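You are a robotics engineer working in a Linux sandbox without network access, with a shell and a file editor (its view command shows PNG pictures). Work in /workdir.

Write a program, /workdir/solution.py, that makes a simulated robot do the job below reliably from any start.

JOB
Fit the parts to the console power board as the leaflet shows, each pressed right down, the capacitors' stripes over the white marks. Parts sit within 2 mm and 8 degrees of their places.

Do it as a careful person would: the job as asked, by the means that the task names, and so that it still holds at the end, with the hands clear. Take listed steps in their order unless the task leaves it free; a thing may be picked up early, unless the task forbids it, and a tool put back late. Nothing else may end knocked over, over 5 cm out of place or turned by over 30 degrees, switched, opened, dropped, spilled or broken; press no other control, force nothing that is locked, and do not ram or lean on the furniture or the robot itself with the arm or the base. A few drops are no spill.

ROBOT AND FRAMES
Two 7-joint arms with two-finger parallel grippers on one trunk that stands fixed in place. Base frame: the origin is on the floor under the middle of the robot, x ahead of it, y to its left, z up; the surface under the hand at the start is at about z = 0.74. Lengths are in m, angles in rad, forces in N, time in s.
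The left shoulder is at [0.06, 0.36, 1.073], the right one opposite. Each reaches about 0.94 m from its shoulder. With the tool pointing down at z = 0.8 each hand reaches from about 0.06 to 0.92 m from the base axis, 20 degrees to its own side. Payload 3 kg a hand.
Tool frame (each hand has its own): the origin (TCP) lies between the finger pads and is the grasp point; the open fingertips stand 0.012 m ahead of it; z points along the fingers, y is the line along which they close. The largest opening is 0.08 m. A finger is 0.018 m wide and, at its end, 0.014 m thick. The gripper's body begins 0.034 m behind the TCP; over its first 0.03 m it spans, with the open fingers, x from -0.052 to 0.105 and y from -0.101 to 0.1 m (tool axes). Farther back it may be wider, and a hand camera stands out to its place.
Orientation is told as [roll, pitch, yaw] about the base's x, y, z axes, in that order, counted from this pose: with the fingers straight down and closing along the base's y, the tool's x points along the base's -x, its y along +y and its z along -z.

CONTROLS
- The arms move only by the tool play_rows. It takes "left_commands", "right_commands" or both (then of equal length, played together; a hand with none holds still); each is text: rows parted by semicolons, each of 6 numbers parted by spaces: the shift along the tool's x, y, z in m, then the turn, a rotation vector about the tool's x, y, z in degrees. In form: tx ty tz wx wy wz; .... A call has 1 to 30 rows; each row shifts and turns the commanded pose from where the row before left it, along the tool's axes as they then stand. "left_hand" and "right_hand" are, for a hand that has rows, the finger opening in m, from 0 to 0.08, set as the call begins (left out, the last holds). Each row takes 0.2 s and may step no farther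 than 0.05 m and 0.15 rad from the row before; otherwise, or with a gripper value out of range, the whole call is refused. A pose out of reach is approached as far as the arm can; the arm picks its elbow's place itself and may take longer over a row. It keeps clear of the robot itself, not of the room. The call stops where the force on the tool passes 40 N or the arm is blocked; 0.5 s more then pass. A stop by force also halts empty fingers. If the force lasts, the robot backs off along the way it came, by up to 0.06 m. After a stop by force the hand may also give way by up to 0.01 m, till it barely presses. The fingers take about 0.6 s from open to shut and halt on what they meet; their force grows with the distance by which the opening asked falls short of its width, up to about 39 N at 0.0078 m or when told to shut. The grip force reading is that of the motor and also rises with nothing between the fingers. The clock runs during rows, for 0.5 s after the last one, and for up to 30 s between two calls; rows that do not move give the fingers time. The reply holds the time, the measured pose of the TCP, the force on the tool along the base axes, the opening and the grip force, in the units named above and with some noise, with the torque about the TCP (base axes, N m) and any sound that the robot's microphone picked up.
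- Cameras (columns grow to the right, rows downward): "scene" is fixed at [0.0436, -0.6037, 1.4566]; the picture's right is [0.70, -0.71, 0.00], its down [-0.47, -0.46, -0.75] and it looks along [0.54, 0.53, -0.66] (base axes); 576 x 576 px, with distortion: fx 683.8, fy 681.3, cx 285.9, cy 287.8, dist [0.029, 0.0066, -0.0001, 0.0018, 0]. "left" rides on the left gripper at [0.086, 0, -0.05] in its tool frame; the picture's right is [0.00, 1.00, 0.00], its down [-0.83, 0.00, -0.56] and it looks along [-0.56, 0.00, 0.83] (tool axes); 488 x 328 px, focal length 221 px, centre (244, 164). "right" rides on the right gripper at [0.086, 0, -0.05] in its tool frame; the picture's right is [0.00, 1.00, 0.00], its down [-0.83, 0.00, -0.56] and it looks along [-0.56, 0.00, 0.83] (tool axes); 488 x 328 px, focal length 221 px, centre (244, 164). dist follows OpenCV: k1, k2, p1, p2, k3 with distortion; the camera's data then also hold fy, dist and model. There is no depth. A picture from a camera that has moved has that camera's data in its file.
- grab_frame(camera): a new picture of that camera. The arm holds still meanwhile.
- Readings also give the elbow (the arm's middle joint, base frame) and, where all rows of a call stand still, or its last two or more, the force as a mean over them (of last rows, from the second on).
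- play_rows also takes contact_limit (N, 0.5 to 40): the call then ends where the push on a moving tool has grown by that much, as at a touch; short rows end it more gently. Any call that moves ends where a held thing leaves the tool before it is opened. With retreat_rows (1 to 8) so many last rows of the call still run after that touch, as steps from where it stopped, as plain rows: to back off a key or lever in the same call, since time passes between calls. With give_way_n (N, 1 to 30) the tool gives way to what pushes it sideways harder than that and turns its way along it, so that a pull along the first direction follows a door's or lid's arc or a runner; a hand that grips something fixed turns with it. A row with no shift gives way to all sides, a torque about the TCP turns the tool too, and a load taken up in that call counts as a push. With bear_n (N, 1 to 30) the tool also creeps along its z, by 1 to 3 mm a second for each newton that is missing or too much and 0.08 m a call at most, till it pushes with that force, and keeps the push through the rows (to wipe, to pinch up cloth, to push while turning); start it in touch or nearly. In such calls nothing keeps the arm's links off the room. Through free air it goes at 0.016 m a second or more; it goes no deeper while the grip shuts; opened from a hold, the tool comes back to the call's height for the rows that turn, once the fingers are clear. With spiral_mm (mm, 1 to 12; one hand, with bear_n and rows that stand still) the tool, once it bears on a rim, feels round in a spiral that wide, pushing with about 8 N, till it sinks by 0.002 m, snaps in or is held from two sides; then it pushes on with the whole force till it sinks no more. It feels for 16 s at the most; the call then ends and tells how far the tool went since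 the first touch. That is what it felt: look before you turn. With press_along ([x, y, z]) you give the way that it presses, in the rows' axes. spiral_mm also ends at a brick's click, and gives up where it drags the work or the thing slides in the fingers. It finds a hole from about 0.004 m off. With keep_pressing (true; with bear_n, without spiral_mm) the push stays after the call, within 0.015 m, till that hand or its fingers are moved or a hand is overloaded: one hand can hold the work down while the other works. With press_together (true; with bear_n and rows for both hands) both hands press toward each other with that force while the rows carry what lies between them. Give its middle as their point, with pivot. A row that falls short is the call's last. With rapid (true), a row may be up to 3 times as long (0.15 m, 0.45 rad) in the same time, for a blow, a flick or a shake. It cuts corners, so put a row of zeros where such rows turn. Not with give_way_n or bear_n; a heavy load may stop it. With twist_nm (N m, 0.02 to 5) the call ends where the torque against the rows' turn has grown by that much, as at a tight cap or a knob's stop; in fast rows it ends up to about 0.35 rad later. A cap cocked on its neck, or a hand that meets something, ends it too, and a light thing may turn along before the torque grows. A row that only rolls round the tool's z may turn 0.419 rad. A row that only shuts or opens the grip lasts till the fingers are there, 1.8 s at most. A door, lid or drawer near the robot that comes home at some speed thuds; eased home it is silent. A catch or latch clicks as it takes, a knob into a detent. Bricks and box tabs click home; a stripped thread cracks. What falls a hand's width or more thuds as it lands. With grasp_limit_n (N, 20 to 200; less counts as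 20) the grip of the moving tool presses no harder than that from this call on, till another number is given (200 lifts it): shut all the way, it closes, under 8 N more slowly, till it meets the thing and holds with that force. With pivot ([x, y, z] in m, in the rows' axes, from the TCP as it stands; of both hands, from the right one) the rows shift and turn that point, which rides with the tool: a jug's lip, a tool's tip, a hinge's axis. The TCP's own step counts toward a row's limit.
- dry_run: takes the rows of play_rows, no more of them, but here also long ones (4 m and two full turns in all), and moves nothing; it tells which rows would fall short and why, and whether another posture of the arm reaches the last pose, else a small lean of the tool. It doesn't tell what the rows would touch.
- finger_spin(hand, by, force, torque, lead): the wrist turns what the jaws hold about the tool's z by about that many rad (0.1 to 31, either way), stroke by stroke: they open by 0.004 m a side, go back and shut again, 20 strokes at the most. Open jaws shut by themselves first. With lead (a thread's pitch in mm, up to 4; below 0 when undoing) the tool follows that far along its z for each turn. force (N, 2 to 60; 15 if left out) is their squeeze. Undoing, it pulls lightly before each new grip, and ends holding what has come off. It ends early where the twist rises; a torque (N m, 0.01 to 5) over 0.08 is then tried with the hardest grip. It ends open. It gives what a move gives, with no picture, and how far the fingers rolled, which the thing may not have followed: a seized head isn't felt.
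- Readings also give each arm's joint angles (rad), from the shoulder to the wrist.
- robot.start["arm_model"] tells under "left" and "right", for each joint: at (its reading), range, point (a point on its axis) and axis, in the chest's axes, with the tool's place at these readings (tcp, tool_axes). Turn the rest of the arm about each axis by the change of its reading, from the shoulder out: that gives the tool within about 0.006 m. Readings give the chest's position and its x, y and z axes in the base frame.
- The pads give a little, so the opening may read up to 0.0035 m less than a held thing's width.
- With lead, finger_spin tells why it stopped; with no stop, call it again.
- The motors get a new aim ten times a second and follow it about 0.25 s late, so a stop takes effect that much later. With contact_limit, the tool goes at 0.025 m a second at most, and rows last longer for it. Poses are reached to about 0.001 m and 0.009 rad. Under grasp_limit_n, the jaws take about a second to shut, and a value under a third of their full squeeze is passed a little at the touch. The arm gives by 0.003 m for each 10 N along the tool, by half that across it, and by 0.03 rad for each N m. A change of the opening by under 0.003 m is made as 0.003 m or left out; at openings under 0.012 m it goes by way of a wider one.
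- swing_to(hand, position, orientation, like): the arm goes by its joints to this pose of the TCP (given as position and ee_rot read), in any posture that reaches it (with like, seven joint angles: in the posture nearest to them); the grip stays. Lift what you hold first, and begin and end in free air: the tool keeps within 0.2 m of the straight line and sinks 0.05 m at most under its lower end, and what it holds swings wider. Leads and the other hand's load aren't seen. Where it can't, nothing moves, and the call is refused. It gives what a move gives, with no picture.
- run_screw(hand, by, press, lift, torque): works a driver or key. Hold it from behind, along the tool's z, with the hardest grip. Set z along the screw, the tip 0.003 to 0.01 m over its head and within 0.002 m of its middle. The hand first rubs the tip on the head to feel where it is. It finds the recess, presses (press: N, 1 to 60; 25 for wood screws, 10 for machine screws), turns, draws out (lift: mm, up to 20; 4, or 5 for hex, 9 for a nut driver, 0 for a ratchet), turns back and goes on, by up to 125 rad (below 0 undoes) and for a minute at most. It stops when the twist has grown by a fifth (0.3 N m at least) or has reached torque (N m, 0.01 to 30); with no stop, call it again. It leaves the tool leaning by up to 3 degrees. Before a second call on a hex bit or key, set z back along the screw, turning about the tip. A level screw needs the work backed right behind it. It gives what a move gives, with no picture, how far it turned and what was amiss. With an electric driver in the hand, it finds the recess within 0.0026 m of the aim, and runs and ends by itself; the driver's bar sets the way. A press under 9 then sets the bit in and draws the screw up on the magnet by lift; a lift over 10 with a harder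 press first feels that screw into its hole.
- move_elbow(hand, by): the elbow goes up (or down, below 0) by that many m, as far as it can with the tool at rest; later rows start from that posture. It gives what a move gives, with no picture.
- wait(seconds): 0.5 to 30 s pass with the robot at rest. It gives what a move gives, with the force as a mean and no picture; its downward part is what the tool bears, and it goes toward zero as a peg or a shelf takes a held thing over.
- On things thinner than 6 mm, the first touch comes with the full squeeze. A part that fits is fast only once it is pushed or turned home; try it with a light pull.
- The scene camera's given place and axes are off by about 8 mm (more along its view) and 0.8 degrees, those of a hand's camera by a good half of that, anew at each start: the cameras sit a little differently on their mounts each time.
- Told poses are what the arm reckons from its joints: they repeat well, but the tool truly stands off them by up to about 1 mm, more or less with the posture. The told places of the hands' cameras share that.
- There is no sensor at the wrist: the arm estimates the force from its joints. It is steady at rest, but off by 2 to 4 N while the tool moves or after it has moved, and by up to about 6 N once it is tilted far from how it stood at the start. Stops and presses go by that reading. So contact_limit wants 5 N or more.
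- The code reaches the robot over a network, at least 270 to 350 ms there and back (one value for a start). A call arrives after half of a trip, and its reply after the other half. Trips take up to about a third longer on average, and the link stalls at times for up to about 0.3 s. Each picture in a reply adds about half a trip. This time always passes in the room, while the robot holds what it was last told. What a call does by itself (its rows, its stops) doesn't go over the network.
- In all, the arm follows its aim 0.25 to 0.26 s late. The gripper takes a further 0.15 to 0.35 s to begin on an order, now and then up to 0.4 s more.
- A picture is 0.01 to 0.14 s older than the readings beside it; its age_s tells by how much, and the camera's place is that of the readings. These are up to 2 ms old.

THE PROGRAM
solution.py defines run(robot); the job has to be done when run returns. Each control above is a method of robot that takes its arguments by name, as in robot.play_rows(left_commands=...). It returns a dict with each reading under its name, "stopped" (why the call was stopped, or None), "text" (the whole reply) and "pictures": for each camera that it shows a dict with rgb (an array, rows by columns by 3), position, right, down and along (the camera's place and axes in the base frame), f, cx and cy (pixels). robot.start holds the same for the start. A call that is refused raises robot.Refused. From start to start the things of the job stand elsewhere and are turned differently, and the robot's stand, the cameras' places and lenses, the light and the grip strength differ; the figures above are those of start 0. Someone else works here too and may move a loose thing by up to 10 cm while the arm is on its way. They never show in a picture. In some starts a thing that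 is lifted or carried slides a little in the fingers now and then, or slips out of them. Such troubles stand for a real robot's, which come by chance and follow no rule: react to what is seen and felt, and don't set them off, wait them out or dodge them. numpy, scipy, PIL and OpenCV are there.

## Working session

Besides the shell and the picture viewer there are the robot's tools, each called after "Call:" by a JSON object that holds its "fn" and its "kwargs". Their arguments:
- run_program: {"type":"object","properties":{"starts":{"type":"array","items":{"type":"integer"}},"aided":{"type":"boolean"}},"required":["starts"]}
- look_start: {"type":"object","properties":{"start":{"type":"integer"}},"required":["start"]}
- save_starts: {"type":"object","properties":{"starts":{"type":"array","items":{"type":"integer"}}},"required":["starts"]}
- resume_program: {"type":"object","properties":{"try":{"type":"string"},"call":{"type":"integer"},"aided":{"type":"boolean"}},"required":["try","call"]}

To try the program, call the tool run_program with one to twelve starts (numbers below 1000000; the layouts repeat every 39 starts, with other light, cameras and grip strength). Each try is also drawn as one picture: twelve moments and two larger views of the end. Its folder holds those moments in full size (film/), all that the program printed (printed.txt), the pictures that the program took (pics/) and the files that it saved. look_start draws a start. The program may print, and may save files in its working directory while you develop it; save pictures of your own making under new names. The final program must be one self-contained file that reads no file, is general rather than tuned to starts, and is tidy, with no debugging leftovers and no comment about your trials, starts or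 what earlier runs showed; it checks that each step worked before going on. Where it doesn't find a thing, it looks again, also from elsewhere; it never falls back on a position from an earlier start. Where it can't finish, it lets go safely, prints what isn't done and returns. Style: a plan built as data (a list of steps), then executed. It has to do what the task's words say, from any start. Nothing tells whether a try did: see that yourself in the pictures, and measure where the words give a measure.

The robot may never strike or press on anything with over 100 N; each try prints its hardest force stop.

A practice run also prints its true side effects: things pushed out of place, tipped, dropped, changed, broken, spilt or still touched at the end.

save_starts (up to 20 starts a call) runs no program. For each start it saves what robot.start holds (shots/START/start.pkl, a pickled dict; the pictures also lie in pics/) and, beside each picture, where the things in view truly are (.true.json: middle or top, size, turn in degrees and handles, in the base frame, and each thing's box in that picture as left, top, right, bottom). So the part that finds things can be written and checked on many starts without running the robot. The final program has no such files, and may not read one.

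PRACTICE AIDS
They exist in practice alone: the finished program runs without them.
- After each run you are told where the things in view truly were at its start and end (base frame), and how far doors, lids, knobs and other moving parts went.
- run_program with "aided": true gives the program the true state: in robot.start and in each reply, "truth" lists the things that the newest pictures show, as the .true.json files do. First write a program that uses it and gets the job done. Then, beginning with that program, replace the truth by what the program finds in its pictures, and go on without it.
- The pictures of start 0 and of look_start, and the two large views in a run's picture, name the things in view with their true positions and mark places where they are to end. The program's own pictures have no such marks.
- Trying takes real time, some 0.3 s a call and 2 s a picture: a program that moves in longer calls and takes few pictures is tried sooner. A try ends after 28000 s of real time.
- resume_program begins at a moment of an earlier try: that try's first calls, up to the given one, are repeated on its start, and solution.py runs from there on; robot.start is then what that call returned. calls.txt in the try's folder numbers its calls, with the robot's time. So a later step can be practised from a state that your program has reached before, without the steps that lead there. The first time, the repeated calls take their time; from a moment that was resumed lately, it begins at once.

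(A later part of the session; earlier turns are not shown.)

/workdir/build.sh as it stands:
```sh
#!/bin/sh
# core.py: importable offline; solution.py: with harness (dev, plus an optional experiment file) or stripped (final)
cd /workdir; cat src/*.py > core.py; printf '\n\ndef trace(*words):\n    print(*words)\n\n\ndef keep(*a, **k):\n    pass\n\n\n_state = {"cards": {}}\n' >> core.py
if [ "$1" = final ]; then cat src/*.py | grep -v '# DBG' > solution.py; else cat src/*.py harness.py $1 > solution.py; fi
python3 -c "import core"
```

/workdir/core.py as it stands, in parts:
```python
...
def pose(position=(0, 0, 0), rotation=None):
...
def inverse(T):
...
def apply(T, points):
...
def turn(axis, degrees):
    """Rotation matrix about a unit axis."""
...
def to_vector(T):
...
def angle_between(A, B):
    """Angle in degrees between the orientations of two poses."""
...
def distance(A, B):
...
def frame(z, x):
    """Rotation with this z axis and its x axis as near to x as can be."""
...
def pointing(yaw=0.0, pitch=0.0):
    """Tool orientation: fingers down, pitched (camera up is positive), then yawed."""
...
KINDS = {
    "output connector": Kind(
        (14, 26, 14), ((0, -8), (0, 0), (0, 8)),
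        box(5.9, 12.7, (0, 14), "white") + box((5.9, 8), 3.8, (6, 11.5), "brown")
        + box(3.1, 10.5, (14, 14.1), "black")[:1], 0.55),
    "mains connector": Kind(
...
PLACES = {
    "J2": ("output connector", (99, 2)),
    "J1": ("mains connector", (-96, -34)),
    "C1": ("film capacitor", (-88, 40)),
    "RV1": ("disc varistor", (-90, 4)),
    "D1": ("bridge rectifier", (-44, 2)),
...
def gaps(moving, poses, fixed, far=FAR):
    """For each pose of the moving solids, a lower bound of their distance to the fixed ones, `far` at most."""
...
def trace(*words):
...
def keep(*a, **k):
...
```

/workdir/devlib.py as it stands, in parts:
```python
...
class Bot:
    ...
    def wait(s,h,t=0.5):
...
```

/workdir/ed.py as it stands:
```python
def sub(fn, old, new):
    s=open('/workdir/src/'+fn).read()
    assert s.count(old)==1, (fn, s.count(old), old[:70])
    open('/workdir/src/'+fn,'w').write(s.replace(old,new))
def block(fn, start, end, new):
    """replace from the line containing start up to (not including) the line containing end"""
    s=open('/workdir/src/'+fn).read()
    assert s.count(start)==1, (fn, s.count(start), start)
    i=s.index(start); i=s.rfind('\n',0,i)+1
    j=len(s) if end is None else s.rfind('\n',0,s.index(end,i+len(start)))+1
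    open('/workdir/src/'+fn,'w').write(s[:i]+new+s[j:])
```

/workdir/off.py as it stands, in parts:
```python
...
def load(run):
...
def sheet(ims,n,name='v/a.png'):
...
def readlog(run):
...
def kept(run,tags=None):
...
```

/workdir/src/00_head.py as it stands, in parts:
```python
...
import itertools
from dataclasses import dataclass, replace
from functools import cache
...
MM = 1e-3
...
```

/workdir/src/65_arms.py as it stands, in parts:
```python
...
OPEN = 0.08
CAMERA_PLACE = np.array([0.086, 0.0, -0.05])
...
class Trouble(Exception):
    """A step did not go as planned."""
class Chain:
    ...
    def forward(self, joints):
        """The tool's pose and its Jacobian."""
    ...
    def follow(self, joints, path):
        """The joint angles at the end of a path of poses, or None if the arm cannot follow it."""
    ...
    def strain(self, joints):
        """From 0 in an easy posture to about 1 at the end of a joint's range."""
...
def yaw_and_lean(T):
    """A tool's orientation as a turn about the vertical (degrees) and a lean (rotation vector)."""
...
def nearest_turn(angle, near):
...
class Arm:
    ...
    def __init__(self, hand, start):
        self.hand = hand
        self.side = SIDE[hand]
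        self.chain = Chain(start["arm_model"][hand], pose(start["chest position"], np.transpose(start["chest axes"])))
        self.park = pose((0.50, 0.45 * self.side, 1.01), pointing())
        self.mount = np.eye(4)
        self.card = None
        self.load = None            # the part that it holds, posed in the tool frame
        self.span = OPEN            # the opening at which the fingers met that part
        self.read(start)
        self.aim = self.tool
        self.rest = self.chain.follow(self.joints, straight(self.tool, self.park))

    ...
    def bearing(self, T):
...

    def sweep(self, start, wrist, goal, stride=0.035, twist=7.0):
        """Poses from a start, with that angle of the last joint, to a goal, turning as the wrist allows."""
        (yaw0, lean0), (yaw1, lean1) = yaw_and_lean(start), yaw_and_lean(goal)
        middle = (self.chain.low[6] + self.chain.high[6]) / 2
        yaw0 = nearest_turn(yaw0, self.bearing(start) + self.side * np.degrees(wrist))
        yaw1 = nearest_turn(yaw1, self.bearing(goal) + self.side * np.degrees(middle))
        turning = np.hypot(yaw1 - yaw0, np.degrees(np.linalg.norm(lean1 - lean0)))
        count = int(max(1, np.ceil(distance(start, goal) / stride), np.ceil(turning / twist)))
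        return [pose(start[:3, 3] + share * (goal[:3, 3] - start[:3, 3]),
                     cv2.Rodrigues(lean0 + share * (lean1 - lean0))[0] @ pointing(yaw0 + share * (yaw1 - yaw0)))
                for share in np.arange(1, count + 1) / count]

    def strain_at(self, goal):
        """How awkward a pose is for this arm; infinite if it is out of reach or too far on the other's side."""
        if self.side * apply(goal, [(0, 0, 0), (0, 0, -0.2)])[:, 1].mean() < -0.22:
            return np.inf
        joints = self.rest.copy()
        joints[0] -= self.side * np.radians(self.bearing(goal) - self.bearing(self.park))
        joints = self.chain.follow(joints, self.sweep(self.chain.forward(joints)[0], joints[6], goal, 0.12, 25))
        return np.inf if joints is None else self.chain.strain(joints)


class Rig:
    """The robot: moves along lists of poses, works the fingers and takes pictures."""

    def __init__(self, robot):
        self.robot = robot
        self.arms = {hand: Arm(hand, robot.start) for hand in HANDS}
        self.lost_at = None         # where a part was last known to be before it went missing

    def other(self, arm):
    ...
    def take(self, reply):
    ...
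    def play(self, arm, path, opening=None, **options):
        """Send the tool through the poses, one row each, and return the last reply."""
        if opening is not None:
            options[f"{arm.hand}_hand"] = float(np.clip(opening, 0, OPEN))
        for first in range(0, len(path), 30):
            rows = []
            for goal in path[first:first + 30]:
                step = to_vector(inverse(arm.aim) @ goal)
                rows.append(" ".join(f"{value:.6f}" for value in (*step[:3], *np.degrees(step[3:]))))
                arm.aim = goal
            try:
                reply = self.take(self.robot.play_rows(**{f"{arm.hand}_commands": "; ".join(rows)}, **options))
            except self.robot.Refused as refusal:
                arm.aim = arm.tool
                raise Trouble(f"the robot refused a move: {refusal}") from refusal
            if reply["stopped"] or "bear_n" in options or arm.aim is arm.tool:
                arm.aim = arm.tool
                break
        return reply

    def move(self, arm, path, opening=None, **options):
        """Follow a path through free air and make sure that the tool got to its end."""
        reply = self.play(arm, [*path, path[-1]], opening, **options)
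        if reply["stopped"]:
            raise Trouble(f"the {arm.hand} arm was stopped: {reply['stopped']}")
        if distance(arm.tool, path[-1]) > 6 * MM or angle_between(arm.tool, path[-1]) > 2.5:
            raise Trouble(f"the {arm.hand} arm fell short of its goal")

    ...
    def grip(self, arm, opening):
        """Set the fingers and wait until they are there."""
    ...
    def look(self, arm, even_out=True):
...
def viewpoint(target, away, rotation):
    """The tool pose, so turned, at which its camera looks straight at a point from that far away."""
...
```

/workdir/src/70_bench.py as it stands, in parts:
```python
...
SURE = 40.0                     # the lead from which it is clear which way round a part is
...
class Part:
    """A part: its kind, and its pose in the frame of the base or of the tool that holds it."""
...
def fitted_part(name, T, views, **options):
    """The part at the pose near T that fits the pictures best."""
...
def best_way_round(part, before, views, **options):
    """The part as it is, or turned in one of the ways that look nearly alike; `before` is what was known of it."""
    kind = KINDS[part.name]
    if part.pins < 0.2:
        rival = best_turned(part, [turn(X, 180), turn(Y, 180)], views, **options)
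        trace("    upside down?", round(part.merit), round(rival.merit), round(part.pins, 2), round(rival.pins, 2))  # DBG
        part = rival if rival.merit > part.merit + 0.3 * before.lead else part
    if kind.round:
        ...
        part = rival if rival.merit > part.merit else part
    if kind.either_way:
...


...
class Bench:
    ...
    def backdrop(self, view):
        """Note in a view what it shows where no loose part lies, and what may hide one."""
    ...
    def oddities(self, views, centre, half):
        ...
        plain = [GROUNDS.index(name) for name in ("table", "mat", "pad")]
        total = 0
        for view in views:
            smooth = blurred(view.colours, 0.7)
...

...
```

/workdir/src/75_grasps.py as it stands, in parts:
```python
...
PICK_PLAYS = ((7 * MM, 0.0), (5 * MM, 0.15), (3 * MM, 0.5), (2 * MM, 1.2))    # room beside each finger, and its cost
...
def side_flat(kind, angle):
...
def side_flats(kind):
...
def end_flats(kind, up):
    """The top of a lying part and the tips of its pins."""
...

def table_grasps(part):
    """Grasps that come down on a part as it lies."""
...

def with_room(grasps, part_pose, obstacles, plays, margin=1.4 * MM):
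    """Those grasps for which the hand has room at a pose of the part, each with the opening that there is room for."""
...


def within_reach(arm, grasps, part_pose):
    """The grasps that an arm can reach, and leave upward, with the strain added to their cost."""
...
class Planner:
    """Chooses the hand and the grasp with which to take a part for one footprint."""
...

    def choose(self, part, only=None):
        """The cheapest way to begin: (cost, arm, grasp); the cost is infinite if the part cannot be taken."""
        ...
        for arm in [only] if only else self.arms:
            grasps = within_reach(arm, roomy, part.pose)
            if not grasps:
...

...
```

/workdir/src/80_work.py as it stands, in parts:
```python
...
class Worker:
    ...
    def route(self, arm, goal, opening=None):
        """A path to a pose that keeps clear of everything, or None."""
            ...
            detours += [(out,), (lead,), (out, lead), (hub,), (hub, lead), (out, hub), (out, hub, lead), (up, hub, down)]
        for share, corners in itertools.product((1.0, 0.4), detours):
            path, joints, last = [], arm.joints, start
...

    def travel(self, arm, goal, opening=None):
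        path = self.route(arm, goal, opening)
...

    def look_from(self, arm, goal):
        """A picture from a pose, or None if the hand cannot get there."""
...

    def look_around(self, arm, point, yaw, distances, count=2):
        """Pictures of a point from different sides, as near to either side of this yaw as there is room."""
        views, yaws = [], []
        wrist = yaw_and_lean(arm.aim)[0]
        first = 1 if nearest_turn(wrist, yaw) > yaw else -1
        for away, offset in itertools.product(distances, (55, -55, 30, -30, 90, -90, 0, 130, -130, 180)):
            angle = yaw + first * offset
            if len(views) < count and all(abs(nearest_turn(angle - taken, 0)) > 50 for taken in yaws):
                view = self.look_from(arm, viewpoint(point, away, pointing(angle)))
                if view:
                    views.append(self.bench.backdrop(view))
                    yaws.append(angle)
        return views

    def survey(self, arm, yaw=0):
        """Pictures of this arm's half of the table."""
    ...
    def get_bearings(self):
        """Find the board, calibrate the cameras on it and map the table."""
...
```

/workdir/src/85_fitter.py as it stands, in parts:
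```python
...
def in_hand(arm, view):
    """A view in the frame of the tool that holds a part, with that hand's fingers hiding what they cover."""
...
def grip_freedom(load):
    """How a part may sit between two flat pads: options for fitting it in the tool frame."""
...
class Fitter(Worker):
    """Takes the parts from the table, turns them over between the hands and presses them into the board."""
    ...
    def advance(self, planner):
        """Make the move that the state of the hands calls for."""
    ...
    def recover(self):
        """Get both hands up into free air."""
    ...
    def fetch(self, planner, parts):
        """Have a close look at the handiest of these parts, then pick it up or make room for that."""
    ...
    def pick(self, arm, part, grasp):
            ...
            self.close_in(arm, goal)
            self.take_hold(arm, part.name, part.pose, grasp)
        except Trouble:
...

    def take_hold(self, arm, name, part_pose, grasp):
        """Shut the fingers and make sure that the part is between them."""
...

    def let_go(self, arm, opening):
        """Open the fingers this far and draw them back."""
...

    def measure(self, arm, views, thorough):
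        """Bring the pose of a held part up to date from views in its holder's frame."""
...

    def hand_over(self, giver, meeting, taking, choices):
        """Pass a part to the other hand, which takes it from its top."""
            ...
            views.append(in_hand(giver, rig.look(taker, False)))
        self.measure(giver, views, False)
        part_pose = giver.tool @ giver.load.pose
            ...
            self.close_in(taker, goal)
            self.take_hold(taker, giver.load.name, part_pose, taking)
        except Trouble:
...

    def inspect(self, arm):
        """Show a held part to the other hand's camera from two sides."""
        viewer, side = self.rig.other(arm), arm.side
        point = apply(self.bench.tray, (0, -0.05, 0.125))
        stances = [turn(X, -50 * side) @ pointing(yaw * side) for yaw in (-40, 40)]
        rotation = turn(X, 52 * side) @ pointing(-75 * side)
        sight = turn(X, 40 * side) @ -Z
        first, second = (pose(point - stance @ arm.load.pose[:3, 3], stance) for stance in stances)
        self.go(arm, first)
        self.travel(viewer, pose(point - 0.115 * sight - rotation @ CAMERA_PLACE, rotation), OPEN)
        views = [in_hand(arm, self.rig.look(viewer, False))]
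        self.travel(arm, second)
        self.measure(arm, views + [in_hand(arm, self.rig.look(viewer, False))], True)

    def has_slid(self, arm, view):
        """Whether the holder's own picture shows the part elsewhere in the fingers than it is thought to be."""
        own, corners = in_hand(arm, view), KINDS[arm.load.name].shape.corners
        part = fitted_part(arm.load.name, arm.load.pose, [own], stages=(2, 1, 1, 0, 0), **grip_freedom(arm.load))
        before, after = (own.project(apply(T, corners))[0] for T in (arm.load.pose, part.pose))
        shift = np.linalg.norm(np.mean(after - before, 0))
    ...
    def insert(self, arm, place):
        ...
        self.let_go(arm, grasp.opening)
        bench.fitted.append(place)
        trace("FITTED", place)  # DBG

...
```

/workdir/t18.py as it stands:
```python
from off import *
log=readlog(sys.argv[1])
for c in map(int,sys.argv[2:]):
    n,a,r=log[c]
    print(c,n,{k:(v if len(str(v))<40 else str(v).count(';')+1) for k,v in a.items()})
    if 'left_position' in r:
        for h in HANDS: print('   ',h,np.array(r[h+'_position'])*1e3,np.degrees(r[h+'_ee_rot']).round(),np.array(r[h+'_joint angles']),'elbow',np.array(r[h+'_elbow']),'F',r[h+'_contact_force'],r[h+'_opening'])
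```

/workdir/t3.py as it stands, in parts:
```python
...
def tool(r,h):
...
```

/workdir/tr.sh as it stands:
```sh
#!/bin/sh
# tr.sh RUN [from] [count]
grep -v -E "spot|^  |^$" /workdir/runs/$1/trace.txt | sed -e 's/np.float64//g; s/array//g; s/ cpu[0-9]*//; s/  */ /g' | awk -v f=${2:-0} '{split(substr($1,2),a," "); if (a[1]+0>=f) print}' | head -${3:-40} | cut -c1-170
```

Call:
{"fn": "run_program", "kwargs": {"starts": [4], "aided": true}}

```text
start 4: the program ran to its end; ended at 28 s after 13 calls; force stops 0; side effects: none; picture: runs/012_start4/film.png
truly, at the start (base frame, m): mains connector middle [0.375, 0.189, 0.757], turned 109.0 degrees; disc varistor middle [0.365, 0.13, 0.763], turned -90.0 degrees; film capacitor middle [0.538, -0.296, 0.753], turned 161.0 degrees; copper choke middle [0.302, 0.121, 0.758], turned -66.0 degrees; bridge rectifier middle [0.365, -0.25, 0.763], turned 90.0 degrees; large capacitor middle [0.445, 0.176, 0.759], turned 77.0 degrees; large capacitor middle [0.408, -0.326, 0.759], turned -177.0 degrees; transistor heat sink middle [0.346, -0.011, 0.756], turned -169.0 degrees; transformer middle [0.473, -0.392, 0.765], turned -163.0 degrees; small capacitor middle [0.537, 0.219, 0.756], turned -76.0 degrees; small capacitor middle [0.482, -0.241, 0.756], turned 8.0 degrees; small capacitor middle [0.325, 0.06, 0.756], turned -1.0 degrees; output connector middle [0.351, -0.057, 0.755], turned 131.0 degrees; leaflet middle [0.683, -0.037, 0.873], turned -90.0 degrees; console power board middle [0.465, -0.09, 0.757], turned -90.0 degrees; green job tray middle [0.425, -0.09, 0.767], turned -90.0 degrees
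truly, at the end (base frame, m): mains connector middle [0.375, 0.189, 0.757], turned 109.0 degrees; disc varistor middle [0.365, 0.13, 0.763], turned -90.0 degrees; film capacitor middle [0.538, -0.296, 0.753], turned 161.0 degrees; copper choke middle [0.302, 0.121, 0.758], turned -66.0 degrees; bridge rectifier middle [0.365, -0.25, 0.763], turned 90.0 degrees; large capacitor middle [0.445, 0.176, 0.759], turned 77.0 degrees; large capacitor middle [0.408, -0.326, 0.759], turned -177.0 degrees; transistor heat sink middle [0.346, -0.011, 0.756], turned -169.0 degrees; transformer middle [0.473, -0.392, 0.765], turned -163.0 degrees; small capacitor middle [0.537, 0.219, 0.756], turned -76.0 degrees; small capacitor middle [0.482, -0.241, 0.756], turned 8.0 degrees; small capacitor middle [0.325, 0.06, 0.756], turned -1.0 degrees; output connector middle [0.351, -0.057, 0.755], turned 131.0 degrees; leaflet middle [0.684, -0.037, 0.873], turned -90.0 degrees; console power board middle [0.465, -0.09, 0.757], turned -90.0 degrees; green job tray middle [0.425, -0.09, 0.767], turned -90.0 degrees
```

```bash
cd /workdir && cut -c1-900 runs/012_start4/trace.txt
```

```text
[1 0s cpu0] {'stopped': None, 'text': 'every row is in reach', 'every row is in reach': ''}
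[1 0s cpu0] 0.2515556812286377
[2 0s cpu0] {'stopped': None, 'text': 'right hand would fall short: row 2 (row 2: the arm is stretched; short by 0.667 m and 0.0 rad; no clear posture reaches the last pose from here)', 'right hand would fall short': 'row 2 (row 2: the arm is stretched; short by 0.667 m and 0.0 rad; no clear posture reaches the last pose from here)'}
[3 0s cpu0] {'stopped': None, 'text': 'right hand would fall short: row 18, 19, 20, 21, 22, 23, 24, 25, 26, 27, 28, 29, 30 (row 18: joint 7 at its end (1 is at the shoulder); short by 0.01 m and 0.14 rad; another posture of the arm reaches the last pose)', 'right hand would fall short': 'row 18, 19, 20, 21, 22, 23, 24, 25, 26, 27, 28, 29, 30 (row 18: joint 7 at its end (1 is at the shoulder); short by 0.01 m and 0.14 rad; another posture of the arm reaches the last pose)'}
[3 0s cpu0] 0.77138352394104
[5 5s cpu0] [-0.06 -0.22 -0.14  2.48 -0.04  0.87 -0.17] [-0.06 -0.22 -0.14  2.48 -0.04  0.88 -0.17]
[6 10s cpu0] [ 0.59  0.37  0.45  2.09 -0.25  0.73  0.64]
[7 13s cpu0] [ 0.15  0.56  0.48  1.81 -0.34  0.85 -0.77]
[8 17s cpu0] [-0.34 -0.22  0.13  2.48  0.04  0.88 -0.23]
[9 18s cpu0] {'stopped': None, 'text': 'time: 18.2\nleft_position: [0.5004, 0.45, 1.0096]\nleft_ee_rot: [0.0, 0.001, 0.0]\nleft_contact_force: [-0.7, -0.6, -1.1]\nleft_torque: [0.02, -0.1, -0.07]\nleft_opening: 0.0799\nleft_finger_force: 0.0\nleft_joint angles: [-0.061, -0.215, -0.138, 2.478, -0.038, 0.878, -0.173]\nleft_elbow: [0.072, 0.3721, 1.3989]\nright_position: [0.5002, -0.4496, 1.0102]\nright_ee_rot: [-0.002, 0.0, -0.002]\nright_contact_force: [-0.8, 0.5, -0.3]\nright_torque: [-0.04, -0.05, 0.03]\nright_opening: 0.0799\nright_finger_force: 0.1\nright_joint angles: [-0.07, -0.216, -0.129, 2.478, -0.04, 0.878, -0.169]\nright_elbow: [0.071, -0.3711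, 1.399]\nchest position: [-0.0, 0.0001, 1.0731]\nchest axes: [[1.0, 0.0, 0.0], [0.0, 1.0, -0.0002], [0.0, 0.0002, 1.0]]', 'time': 18.2, 'right_position': [0.5002, -0.4496, 1.0102], 'right_ee_rot': [-0.002, 0.0, -0.002], 'right_contact_for
[9 18s cpu0] 0.6730427742004395
[10 23s cpu0] [ 0.58  0.37  0.46  2.09 -0.25  0.73  0.64]
[11 24s cpu0] [ 0.58  0.37  0.46  2.09 -0.25  0.73  0.64] [0.1939, -0.2279, 1.3401] 23.9 None
[12 27s cpu0] [ 0.15  0.56  0.49  1.81 -0.35  0.86 -0.77]
[13 28s cpu0] [ 0.28  0.53  0.34  1.81 -0.23  0.83 -0.83] [0.2711, -0.271, 1.3059] 28.1 None
[13 28s cpu0] end
```

```bash
cd /workdir && python3 - <<'E'
from off import *
for run in ('011_start4','011_start0'):
    last={};t=0
    for i,(n,a,r) in enumerate(readlog(run)):
        t=r.get('time',t)
        for x in r.get('truth',[]):
            if x['name'] in('leaflet','console power board','green job tray'):
                k=(x['centre'],x['yaw'])
                if last.get(x['name'])!=k: print(run,i,t,x['name'],k); last[x['name']]=k
E
```

```text
011_start4 0 0.0 leaflet ([0.683, -0.037, 0.873], -90.0)
011_start4 0 0.0 console power board ([0.465, -0.09, 0.757], -90.0)
011_start4 0 0.0 green job tray ([0.425, -0.09, 0.767], -90.0)
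011_start4 223 496.9 console power board ([0.466, -0.091, 0.757], -90.0)
011_start0 0 0.0 leaflet ([0.78, -0.09, 0.873], -90.0)
011_start0 0 0.0 console power board ([0.565, -0.09, 0.757], -90.0)
011_start0 0 0.0 green job tray ([0.525, -0.09, 0.767], -90.0)
```

```bash
cd /workdir && python3 - <<'E'
from ed import *
sub('70_bench.py','part.merit + 0.3 * before.lead else','part.merit + 0.6 * min(before.lead, SURE) else')
# arms
block('65_arms.py','    def sweep(self','    def strain_at','''    def sweep(self, start, wrist, goal, stride=0.035, twist=7.0):
        """Poses from a start, with that angle of the last joint, to a goal, turning as the wrist allows."""
        (yaw0, lean0), (yaw1, lean1) = yaw_and_lean(start), yaw_and_lean(goal)
        yaw0 = nearest_turn(yaw0, self.bearing(start) + self.side * np.degrees(wrist))
        yaw1 = nearest_turn(yaw1, self.bearing(goal) + self.side * np.degrees(self.wrist_middle))
        turning = np.hypot(yaw1 - yaw0, np.degrees(np.linalg.norm(lean1 - lean0)))
        count = int(max(1, np.ceil(distance(start, goal) / stride), np.ceil(turning / twist)))
        return [pose(start[:3, 3] + share * (goal[:3, 3] - start[:3, 3]),
                     cv2.Rodrigues(lean0 + share * (lean1 - lean0))[0] @ pointing(yaw0 + share * (yaw1 - yaw0)))
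                for share in np.arange(1, count + 1) / count]

''')
sub('65_arms.py','''        self.park = pose(''','''        self.wrist_middle = (self.chain.low[6] + self.chain.high[6]) / 2
        self.park = pose(''')
block('65_arms.py','    def strain_at','class Rig','''    def strain_at(self, goal):
        """How awkward a pose is for this arm; infinite if it is out of reach or too far on the other's side."""
        across = -self.side * apply(goal, -0.1 * Z)[1]
        if across > 0.22:
            return np.inf
        joints = self.rest.copy()
        joints[0] -= self.side * np.radians(self.bearing(goal) - self.bearing(self.park))
        joints = self.chain.follow(joints, self.sweep(self.chain.forward(joints)[0], joints[6], goal, 0.12, 25))
        return np.inf if joints is None else self.chain.strain(joints) + 2 * max(0.0, across)

    def rows(self, path):
        """A path from the present aim in the robot's notation."""
        steps = (to_vector(inverse(last) @ goal) for last, goal in zip([self.aim, *path], path))
        text = "; ".join(" ".join(f"{value:.6f}" for value in (*step[:3], *np.degrees(step[3:]))) for step in steps)
        return {f"{self.hand}_commands": text}


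''')
block('65_arms.py','        for first in range(0, len(path), 30):','            except self.robot.Refused','''        for first in range(0, len(path), 30):
            rows, arm.aim = arm.rows(path[first:first + 30]), path[first:first + 30][-1]
            try:
                reply = self.take(self.robot.play_rows(**rows, **options))
''')
sub('65_arms.py','''    def move(self, arm, path''','''    def can_follow(self, arm, path):
        text = self.robot.dry_run(**arm.rows(path[::-int(np.ceil(len(path) / 30))][::-1]))["text"]
        if text != "every row is in reach": trace("  dry:", text[text.find("("):][:150])  # DBG
        return "would" not in text

    def unwind(self, arm):
        """Bring an arm that stands at its parking place back into its easy posture."""
        if np.abs(arm.joints - arm.rest).max() > 0.35:
            with suppress(self.robot.Refused):
                self.take(self.robot.swing_to(hand=arm.hand, position=list(arm.park[:3, 3]), orientation=[0, 0, 0],
                                              like=list(arm.rest)))
                arm.aim = arm.tool

    def move(self, arm, path''')
sub('00_head.py','from dataclasses','from contextlib import suppress\nfrom dataclasses')
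# worker
block('80_work.py','        for share, corners in itertools.product','    def travel','''        tried = set()
        for share, (index, corners) in itertools.product((1.0, 0.4), enumerate(detours)):
            path, wrist, last = [], arm.joints[6], start
            for corner in (*corners, goal):
                if distance(last, corner) < 1e-6 and angle_between(last, corner) < 0.01:
                    continue
                fine = arm.sweep(last, wrist, corner, 0.012, 6)
                if any(gaps(body, fine, group).min() < min(room, share * room) for group, room in zip(groups, rooms)):
                    break
                path += [*arm.sweep(last, wrist, corner), corner]
                wrist, last = arm.wrist_middle, corner
            else:
                path = path[:-1] or [goal]
                outline = np.round(path, 3).tobytes()
                if outline not in tried and self.rig.can_follow(arm, path):
                    return path
                tried.add(outline)
        return None

    def go(self, arm, goal, opening=None):
        """Travel to a pose in free air; the other hand, if empty, first gets out of the way."""
        other = self.rig.other(arm)
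        if not other.load and (other.side * (other.tool[1, 3] - goal[1, 3]) < 0.36 or other.side * other.tool[1, 3] < 0.2):
            self.park(other)
        if not arm.load and abs(arm.joints[2]) > 1.1:
            self.park(arm)
        self.travel(arm, goal, opening)

    def park(self, arm):
        if distance(arm.tool, arm.park) > 0.02:
            self.travel(arm, arm.park, OPEN)
        self.rig.unwind(arm)

''')
sub('80_work.py','for share, (index, corners) in itertools.product((1.0, 0.4), enumerate(detours)):','for share, corners in itertools.product((1.0, 0.4), detours):')
block('80_work.py','    def look_around','    def survey','''    def look_around(self, arm, point, yaw, distances, count=2):
        """Pictures of a point from different sides, as near to either side of this yaw as there is room."""
        views, yaws = [], []
        first = 1 if nearest_turn(yaw_and_lean(arm.aim)[0], yaw) > yaw else -1
        offsets = (55, -55, 30, -30, 90, -90, 0, 130, -130, 180)
        for viewer, away, offset in itertools.product((arm, self.rig.other(arm)), distances, offsets):
            angle = yaw + first * offset
            if len(views) < count and all(abs(nearest_turn(angle - taken, 0)) > 50 for taken in yaws):
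                view = self.look_from(viewer, viewpoint(point, away, pointing(angle)))
                if view:
                    views.append(self.bench.backdrop(view))
                    yaws.append(angle)
        return views

''')
sub('70_bench.py','''        total = 0
        for view in views:''','''        total = np.zeros((len(heights), *(np.round(2 * half[::-1] / step).astype(int) + 1), 2), np.float32)
        for view in views:''')
# grasps
block('75_grasps.py','def table_grasps','def with_room','''def table_grasps(part, shallow=False):
    """Grasps that come down on a part as it lies; `shallow` ones take it with the very tips of the fingers."""
    kind, down = KINDS[part.name], -part.pose[2, :3]
    flats = side_flats(kind)
    if kind.round and abs(down[2]) < 0.9:
        rolls = (0, 6, -6, 12, -12) if shallow else (0, 10, -10)
        flats = [side_flat(kind, np.degrees(np.arctan2(down[1], down[0])) + roll + half) for roll in rolls for half in (0, 180)]
    if abs(down[2]) < 0.5 and not shallow:
        flats += end_flats(kind, -down)
    grasps = []
    for flat in flats:
        x, y, z = down @ flat.frame[:3, :3]
        if abs(y) > 0.5:
            continue
        plumb = np.degrees(np.arctan2(-x, -z))
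        square = 90 * round(plumb / 90)
        across, along = (flat.half[[0, 2]] if square % 180 == 0 else flat.half[[2, 0]])
        sideways, back = turn(Y, square)[[0, 2]][:, [0, 2]].T
        offsets = np.arange(-across - 4 * MM, across + 4.1 * MM, 1.5 * MM) if square % 180 else np.arange(-2, 3) * 3 * MM
        if kind.round and square % 180 == 0:
            offsets = [0.0]
        if along < 2 * MM:
            depths = np.array([4.5, 3.5, 2.5, 1.5, 0.5, -0.5, -1.5] if shallow else [8, 6, 4.5, 3]) * MM
        else:
            depths = np.array([7, 6, 5, 4, 3, 2] if shallow else [17, 14, 12, 10.5, 9, 7.5, 6, 4.5, 3.5]) * MM
            depths = depths[depths < max(2 * along, 9 * MM)] - along
        for lean in (0, 12, -12, 24, -24, 36, -36):
            if abs(square + lean - plumb) > 40:
                continue
            shaft = 9 * MM * turn(Y, square + lean)[[0, 2], 2]
            choices = list(itertools.product(offsets, depths))
            points = [offset * sideways + (3 * MM - depth) * back + shaft for offset, depth in choices]
            for grasp, (offset, depth) in zip(flat.grasps([square + lean] * len(points), points), choices):
                grasp.cost += (1.2 * (1 - grasp.hold) + 0.012 * abs(lean) + 0.008 * abs(square + lean - plumb) + 2 * abs(y)
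                               + (0 if square % 180 else 60 * abs(offset)))
                grasp.cost += shallow * (2 + 300 * (depths[0] - depth) + 150 * max(0.0, abs(offset) - across + 6 * MM))
                grasps += [grasp] if shallow or grasp.hold > 0.22 else []
    return grasps


''')
block('75_grasps.py','    def choose(self','            grasps = within_reach(arm, roomy','''    def choose(self, part):
        """The cheapest way to begin: (cost, arm, grasp); the cost is infinite if the part cannot be taken."""
        obstacles = self.bench.obstacles(part)
        best = self.best_of(with_room(table_grasps(part), part.pose, obstacles, PICK_PLAYS), part)
        if best[0] > self.detour + 2:
            tight = with_room(table_grasps(part, True), part.pose, obstacles, PICK_PLAYS, 0.0)
            best = min(best, self.best_of(tight, part), key=lambda option: option[0])
        return best

    def best_of(self, roomy, part):
        options = [(np.inf, None, None)]
        for arm in self.arms:
''')
# fitter
block('85_fitter.py','    def take_hold','    def let_go','''    def take_hold(self, arm, part, grasp):
        """Shut the fingers and make sure that the part is between them."""
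        self.rig.grip(arm, 0.0)
        trace("  grip", round(arm.opening * 1e3, 1), "of", grasp.width * 1e3)  # DBG
        if not 0.6 * grasp.width - 1 * MM < arm.opening < grasp.width + 3 * MM:
            raise Trouble("the fingers did not meet the part")
        x, _, z = (inverse(arm.tool) @ part.pose @ grasp.pose)[:3, 3]
        arm.load, arm.span = replace(part, pose=pose((x, 0, z)) @ inverse(grasp.pose)), arm.opening

''')
sub('85_fitter.py','self.take_hold(arm, part.name, part.pose, grasp)','self.take_hold(arm, part, grasp)')
sub('85_fitter.py','self.take_hold(taker, giver.load.name, part_pose, taking)','self.take_hold(taker, replace(giver.load, pose=part_pose), taking)')
block('85_fitter.py','    def measure','    def hand_over','''    def measure(self, arm, before, views):
        """Bring what was known of a held part up to date from views in its holder's frame."""
        freedom = grip_freedom(before)
        arm.load = best_way_round(fitted_part(before.name, before.pose, views, **freedom), before, views, **freedom)
        part = arm.load  # DBG
        trace("  measure", to_vector(part.pose @ inverse(before.pose))[3:] * 57.3, (part.middle - before.middle) * 1e3, round(part.gain), round(part.share, 2), round(part.pins, 2))  # DBG
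        keep("measure", views, before=before, after=part, tool=arm.tool, opening=arm.opening, hand=arm.hand)  # DBG

''')
sub('85_fitter.py','self.measure(giver, views, False)','self.measure(giver, giver.load, views)')
block('85_fitter.py','    def inspect','    def has_slid','''    def inspect(self, arm):
        """Show a held part to the other hand's camera from two sides, and from more while it is in doubt."""
        viewer, side, before = self.rig.other(arm), arm.side, arm.load
        point = apply(self.bench.tray, (0, -0.05, 0.125))
        stances = [turn(X, -50 * side) @ pointing(yaw * side) for yaw in (-40, 40, 140, 95)]
        stances = [pose(point - stance @ before.pose[:3, 3], stance) for stance in stances]
        rotation, sight = turn(X, 52 * side) @ pointing(-75 * side), turn(X, 40 * side) @ -Z
        self.go(arm, stances[0])
        self.travel(viewer, pose(point - 0.115 * sight - rotation @ CAMERA_PLACE, rotation), OPEN)
        views = [in_hand(arm, self.rig.look(viewer, False))]
        for stance in stances[1:]:
            if (path := self.route(arm, stance)) is not None:
                self.rig.move(arm, path)
                views.append(in_hand(arm, self.rig.look(viewer, False)))
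                self.measure(arm, before, views)
                if arm.load.lead >= SURE and arm.load.pins > 0.2:
                    return

''')
sub('85_fitter.py','''        bench.fitted.append(place)
''','''        view = bench.backdrop(rig.look(arm))  # DBG
        keep("seated", [view], before=Part(PLACES[place][0], seat), bench=bench)  # DBG
        bench.fitted.append(place)
''')
E
cat > x2.py <<'E'

def _run(robot):
    F = Fitter(robot); F.get_bearings(); B = F.bench
    P = Planner(B, F.arms, "C5")
    caps = [p for p in B.loose if p.name == "small capacitor"]
    costs = [P.choose(p)[0] for p in caps]; trace("costs", np.array(costs))
    cap = caps[int(np.argmax(costs))]
    F.fetch(P, [cap])
    arm = [a for a in F.arms if a.load][0]
    for _ in range(3):
        F.rig.take(robot.wait(seconds=3)); trace("opening", arm.opening * 1e3)
    for _ in range(5):
        try: F.advance(P)
        except Trouble as t: trace("TROUBLE", t); F.recover()
        if "C5" in B.fitted: break
E
./build.sh x2.py; time python3 t15.py 0 1 7 20 24 28 10 27
```

```text
0 small [-247.  200.    0.] yaw175 t90 [6.8 8.2]
1 
7 small [-279.  123.    8.] yaw136 t90 [inf inf]
20 small [143. 116.   8.] yaw-179 t90 [inf inf]
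24 small [-259.  173.    0.] yaw1 t90 [inf inf]
28 small [-247.  171.    0.] yaw-29 t90 [9.8 inf]
10 
27 small [-139.  -12.    9.] yaw-111 t94 [inf 4.6]
Counter({('ok', 'ok'): 31, ('inf', 'inf'): 3, ('end', 'set'): 1, ('set', 'set'): 1, ('end', 'inf'): 1, ('ok', 'set'): 1, ('inf', 'ok'): 1})
real	1m4.076s
user	1m3.854s
sys	0m0.284s
```

Call:
{"fn": "run_program", "kwargs": {"starts": [1,0], "aided": true}}

```text
start 1: the program ran to its end; ended at 265 s after 153 calls; force stops 0; side effects: none; picture: runs/013_start1/film.png
truly, at the start (base frame, m): mains connector middle [0.356, 0.172, 0.751], turned 176.0 degrees; disc varistor middle [0.465, 0.23, 0.763], turned -90.0 degrees; film capacitor middle [0.656, -0.219, 0.753], turned 146.0 degrees; copper choke middle [0.432, 0.057, 0.758], turned 20.0 degrees; bridge rectifier middle [0.465, -0.15, 0.763], turned 90.0 degrees; large capacitor middle [0.494, 0.165, 0.759], turned -5.0 degrees; large capacitor middle [0.567, -0.292, 0.759], turned -56.0 degrees; transistor heat sink middle [0.393, 0.224, 0.756], turned 156.0 degrees; transformer middle [0.396, -0.173, 0.765], turned -141.0 degrees; small capacitor middle [0.604, 0.202, 0.756], turned -87.0 degrees; small capacitor middle [0.605, -0.18, 0.756], turned 15.0 degrees; small capacitor middle [0.461, 0.123, 0.756], turned 53.0 degrees; output connector middle [0.457, -0.298, 0.755], turned -161.0 degrees; console power board middle [0.565, 0.01, 0.757], turned -90.0 degrees; green job tray middle [0.525, 0.01, 0.767], turned -90.0 degrees; leaflet middle [0.78, 0.01, 0.873], turned -90.0 degrees
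truly, at the end (base frame, m): mains connector middle [0.356, 0.172, 0.751], turned 176.0 degrees; disc varistor middle [0.465, 0.23, 0.763], turned -90.0 degrees; film capacitor middle [0.656, -0.219, 0.753], turned 146.0 degrees; copper choke middle [0.432, 0.057, 0.758], turned 20.0 degrees; bridge rectifier middle [0.465, -0.15, 0.763], turned 90.0 degrees; large capacitor middle [0.495, 0.165, 0.759], turned -5.0 degrees; large capacitor middle [0.567, -0.293, 0.759], turned -57.0 degrees; transistor heat sink middle [0.393, 0.224, 0.756], turned 156.0 degrees; transformer middle [0.396, -0.173, 0.765], turned -141.0 degrees; small capacitor middle [0.566, -0.06, 0.775], turned -90.0 degrees; small capacitor middle [0.606, -0.18, 0.756], turned 15.0 degrees; small capacitor middle [0.461, 0.124, 0.756], turned 53.0 degrees; output connector middle [0.457, -0.298, 0.755], turned -161.0 degrees; console power board middle [0.564, 0.008, 0.757], turned -90.0 degrees; green job tray middle [0.525, 0.01, 0.767], turned -90.0 degrees; leaflet middle [0.78, 0.01, 0.873], turned -90.0 degrees
truly, parts that move: white parts box inner wall turns from 90 (shut) to 0 (open) degrees: 0 at the start, 0 to 0 on the way, 0 at the end; white parts box wall top turns from 90 (shut) to 0 (open) degrees: -0 at the start, -0 to -0 on the way, -0 at the end; white parts box front wall turns from 90 (shut) to 0 (open) degrees: -0 at the start, -0 to -0 on the way, -0 at the end

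start 0: the program ran to its end; ended at 212 s after 134 calls; force stops 0; side effects: none; picture: runs/013_start0/film.png
truly, at the start (base frame, m): mains connector middle [0.357, 0.137, 0.751], turned 155.0 degrees; disc varistor middle [0.465, 0.13, 0.763], turned -90.0 degrees; film capacitor middle [0.605, -0.31, 0.763], turned 0.0 degrees; copper choke middle [0.456, -0.165, 0.758], turned 140.0 degrees; bridge rectifier middle [0.465, -0.25, 0.763], turned 90.0 degrees; large capacitor middle [0.486, 0.325, 0.751], turned -43.0 degrees; large capacitor middle [0.509, -0.299, 0.759], turned 2.0 degrees; transistor heat sink middle [0.39, -0.058, 0.756], turned -94.0 degrees; transformer middle [0.508, -0.404, 0.765], turned -136.0 degrees; small capacitor middle [0.725, 0.157, 0.748], turned 175.0 degrees; small capacitor middle [0.654, -0.251, 0.756], turned -84.0 degrees; small capacitor middle [0.49, 0.05, 0.756], turned 175.0 degrees; output connector middle [0.414, -0.286, 0.755], turned -73.0 degrees; leaflet middle [0.78, -0.09, 0.873], turned -90.0 degrees; console power board middle [0.565, -0.09, 0.757], turned -90.0 degrees; green job tray middle [0.525, -0.09, 0.767], turned -90.0 degrees
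truly, at the end (base frame, m): disc varistor middle [0.465, 0.13, 0.763], turned -90.0 degrees; film capacitor middle [0.605, -0.31, 0.763], turned 0.0 degrees; copper choke middle [0.456, -0.165, 0.758], turned 140.0 degrees; bridge rectifier middle [0.465, -0.25, 0.763], turned 90.0 degrees; large capacitor middle [0.509, -0.299, 0.759], turned 2.0 degrees; transistor heat sink middle [0.39, -0.058, 0.756], turned -94.0 degrees; transformer middle [0.508, -0.404, 0.765], turned -137.0 degrees; small capacitor middle [0.567, -0.158, 0.775], turned -90.0 degrees; small capacitor middle [0.654, -0.251, 0.756], turned -84.0 degrees; small capacitor middle [0.49, 0.05, 0.756], turned 175.0 degrees; output connector middle [0.414, -0.286, 0.755], turned -73.0 degrees; console power board middle [0.565, -0.09, 0.757], turned -90.0 degrees; green job tray middle [0.525, -0.09, 0.767], turned -90.0 degrees; leaflet middle [0.779, -0.094, 0.873], turned -90.0 degrees
truly, parts that move: white parts box inner wall turns from 90 (shut) to 0 (open) degrees: 0 at the start, 0 to 0 on the way, 0 at the end
```

```bash
cd /workdir; for r in 013_start1 013_start0; do ./tr.sh $r 20 200 | grep -v settle | cut -c1-190 | uniq | head -40; echo; done
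```

```text
[69 82s] board [565.18 10.2 765.77] [ -0.02 -0. -90.07] 13 [([ 3.12, -3.56, -1.3 , -5.26, 2.03, 2.34]), ([ 1.62, -2.33, 1.21, -6.31, -10.69, -6.51])]
[69 82s] tray [ -0. -40.7 -18.01 0.23 0.23 0. ] leaflet [ 0.69 120.51 -25.97 0.22 0.23 -4.36]
[69 82s] costs [7.21 1.11 4.11]
[77 114s] ways 302 196 had 0 now 106
[77 114s] review small capacitor -> small capacitor [600.87 202.22 755.76] [ 0.99 -0.12 0.07] 143 143 0.34
[77 114s] fetch C5 7.5 left (([13.4 , -1.62, 18.5 ]), ([-0.99, 0.12, -0. ]), (0.0), (0.03))
[80 122s] hover [-0.3 0.13 -0. ] 0.5 127 0.31
[84 128s] close in [ 0.4 -0.04 -0.42]
[85 130s] grip 14.6 of 16.0
[87 136s] opening 14.6
[88 140s] opening 14.4
[89 144s] opening 14.4
[89 144s] set down 0.9 [-145. -108. 8.]
[101 167s] ways 262 181 had 0 now 81
[101 167s] review small capacitor -> small capacitor [416.92 159.71 754.76] [ 0.99 -0.16 -0.02] 98 100 0.24
[101 167s] fetch C5 0.9 left (([ 7.4 , -1.24, 0. ]), ([-0.99, 0.17, -0. ]), (0.55), (0.03))
[104 172s] hover [-0.12 0.14 -0.02] 0.0 82 0.21
[108 179s] close in [0.29 0.88 0.33]
[110 182s] grip 14.9 of 16.0
[119 195s] upside down? 189 65 0.0 0.07
[119 195s] ways 189 174 had 81 now 94
[119 195s] measure [-8.7 -1.91 -0.09] [-1.81 0.73 -2.02] 94 0.26 0.0
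[119 195s] hand over [ 0. 0. 22.] [-0.26 -0.97 0. ] 1.0
[123 202s] close in [-0.09 0.05 0.59]
[125 205s] grip 15.0 of 16.0
[138 233s] ways 262 192 had 94 now 149
[138 233s] measure [0.02 1.34 3.2 ] [-1.78 0.25 0.41] 101 0.38 0.4
[143 243s] slide 0.9 [-1.15 0.32 1.09] [ 0.12 -2.38 2.33] 0.23
[143 243s] footprint [-0.47 -0.34] 0.95
[149 251s] above [ 0.38 -0.61 8.04]
[150 260s] reply: stopped in row 3 (right hand): it sank and bears again, or is held from two sides; the commanded pose is now t ['the right tool went since the first tou
[150 260s] pressed [-1.72 -2.31 -1.96] [ 1.2 -0.2 0.4]
[153 264s] FITTED C5
[153 264s] end

[69 77s] board [565.48 -90.32 766.16] [ -0.04 -0.01 -90.08] 13 [([-3.53, 0.83, 2.05, -6.75, 7.76, 2.62]), ([ 2.27, -1.09, -4. , 0.44, -6.28, -2.22])]
[69 77s] tray [ -0.01 -40.69 -18.01 0.31 0.53 0. ] leaflet [ 0.69 121.21 -25.96 0.31 0.53 0. ]
[69 77s] costs [1.27 7.27 2.52]
[75 103s] upside down? 262 134 -0.06 -0.26
[75 103s] ways 262 -29 had 0 now 291
[75 103s] review small capacitor -> small capacitor [726.28 152.88 746.86] [ 0.3 -0.95 -0.03] 137 139 0.31
[75 103s] fetch C5 7.0 left (([ 1.11, -12.25, -1.87]), ([-0.09, 0.97, 0.21]), (0.0), (0.026000000000000002))
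[78 108s] hover [-0.56 -0.92 0.01] 0.3 96 0.26
[82 114s] close in [ 0.29 -0.14 -0.42]
[85 118s] grip 14.4 of 16.0
[87 124s] opening 14.4
[88 128s] opening 14.4
[89 132s] opening 14.4
[99 146s] upside down? 236 29 0.0 -0.05
[99 146s] ways 236 114 had 291 now 196
[99 146s] measure [21.55 -3.38 -4.57] [ 1.87 0.45 -2.63] 118 0.33 0.0
[99 146s] hand over [ 0. 0. 26.5] [-0.87 -0.5 0. ] 0.79
[105 154s] close in [ 0.09 -0.09 -0.64]
[107 157s] grip 14.7 of 16.0
[120 184s] ways 312 221 had 196 now 170
[120 184s] measure [-0.08 -2.9 3.38] [-0.47 -0.21 -1.66] 119 0.38 0.47
[125 193s] slide 2.4 [-0.71 0.49 1.77] [ 0.29 -0.34 -5.98] 0.34
[125 193s] footprint [ 0.03 -0.17] 0.95
[130 199s] above [-0.07 0.13 9.15]
[131 207s] reply: stopped in row 3 (right hand): it sank and bears again, or is held from two sides; the commanded pose is now t ['the right tool went since the first tou
[131 207s] pressed [ 0.53 -0.57 0.35] [-0.4 -0.4 1.7]
[134 211s] FITTED C5
[134 211s] end
```

```bash
cd /workdir && cat > t23.py <<'E'
# when did fixed things move (aided runs); forces
from off import *
for run in sys.argv[1:]:
    last={};t=0
    for i,(n,a,r) in enumerate(readlog(run)):
        t=r.get('time',t)
        for x in r.get('truth',[]):
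            if x['name'] in('leaflet','console power board','green job tray'):
                k=(x['centre'],x['yaw'])
                if last.get(x['name'],k)!=k: print(run,i,t,x['name'],k)
                last[x['name']]=k
E
python3 t23.py 013_start0 013_start1; grep -h -o "\['the .* went.*" runs/01[13]_start*/trace.txt | cut -c1-200; python3 t18.py 013_start0 71 74 77 79 82 86 | grep -v right; grep -h dry runs/013*/trace.txt | cut -c1-200
```

```text
013_start0 74 102.9 leaflet ([0.779, -0.094, 0.873], -90.0)
013_start1 150 260.3 console power board ([0.564, 0.008, 0.757], -90.0)
['the left tool went since the first touch: [-0.0018, -0.0016, -0.007]', 'heard: snap']
['the right tool went since the first touch: [0.0003, 0.0005, -0.0053]', 'heard: snap']
['the right tool went since the first touch: [-0.0004, 0.0, -0.0056]', 'heard: snap']
['the right tool went since the first touch: [-0.0003, -0.0001, -0.0059]', 'heard: snap']
['the right tool went since the first touch: [0.0013, -0.0022, -0.0068]', 'heard: snap']
['the right tool went since the first touch: [0.0, -0.0009, -0.0062]', 'heard: snap']
['the right tool went since the first touch: [-0.0019, -0.002, -0.0102]', 'heard: snap']
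71 play_rows {'left_commands': 11, 'left_hand': 0.08}
    left [691.2 184.8 896.1] [  0.   0. -42.] [ 0.05  0.54  0.24  1.79 -0.17  0.83 -0.36] elbow [0.29 0.33 1.3 ] F [-0.2, 1.5, -0.3] 0.0801
74 play_rows {'left_commands': 14, 'left_hand': 0.08}
    left [757.4 190.9 895.3] [  -0.    0. -127.] [-0.12  0.78  0.47  1.46 -0.39  1.   -1.77] elbow [0.34 0.36 1.25] F [-2.1, 1.2, 1.6] 0.0801
77 play_rows {'left_commands': 7, 'left_hand': 0.026000000000000002}
    left [740.5 173.6 802.2] [-12. -10. -91.] [-0.07  0.99  0.42  1.31 -0.16  1.08 -1.33] elbow [0.37 0.35 1.18] F [-1.6, 1.8, -0.5] 0.0258
79 play_rows {'left_commands': 4}
    left [735.3 169.5 782.1] [-12. -10. -92.] [-0.07  1.01  0.41  1.32 -0.17  1.04 -1.33] elbow [0.37 0.35 1.18] F [-1.4, 1.7, 0.8] 0.0258
82 play_rows {'left_commands': 5, 'contact_limit': 7.0}
    left [729.3 166.1 759.7] [-12. -10. -91.] [-0.07  1.04  0.41  1.33 -0.17  1.01 -1.33] elbow [0.37 0.35 1.17] F [-1.3, 2.3, 0.7] 0.0258
86 play_rows {'left_commands': 7}
    left [729.4 165.9 813.6] [-12. -10. -92.] [-0.08  0.94  0.43  1.38 -0.15  1.06 -1.32] elbow [0.36 0.35 1.2 ] F [-2.2, 2.4, -0.9] 0.0144
```

```bash
cd /workdir && cat > t24.py <<'E'
from off import *
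ims=[]
for spec in sys.argv[1:]:
    run,tag=spec.split(':')
    for t,c,V,th in kept(run,[tag])[-1:]:
        v=V[0]; B=th['bench']
        im=v.flat(v.rgb,B.board,(0,0),(0.135,0.085),0.45*MM)[::-1]; ims.append((255*(im/255.)**0.7).astype(np.uint8)[...,::-1])
        r=np.zeros_like(ims[-1]); r[:328,:488]=cv2.rotate(v.rgb[...,::-1],cv2.ROTATE_180); ims.append(r)
sheet(ims,2)
E
python3 t24.py 013_start0:seated 013_start1:footprint 011_start0:footprint
```

```text
(no output)
```

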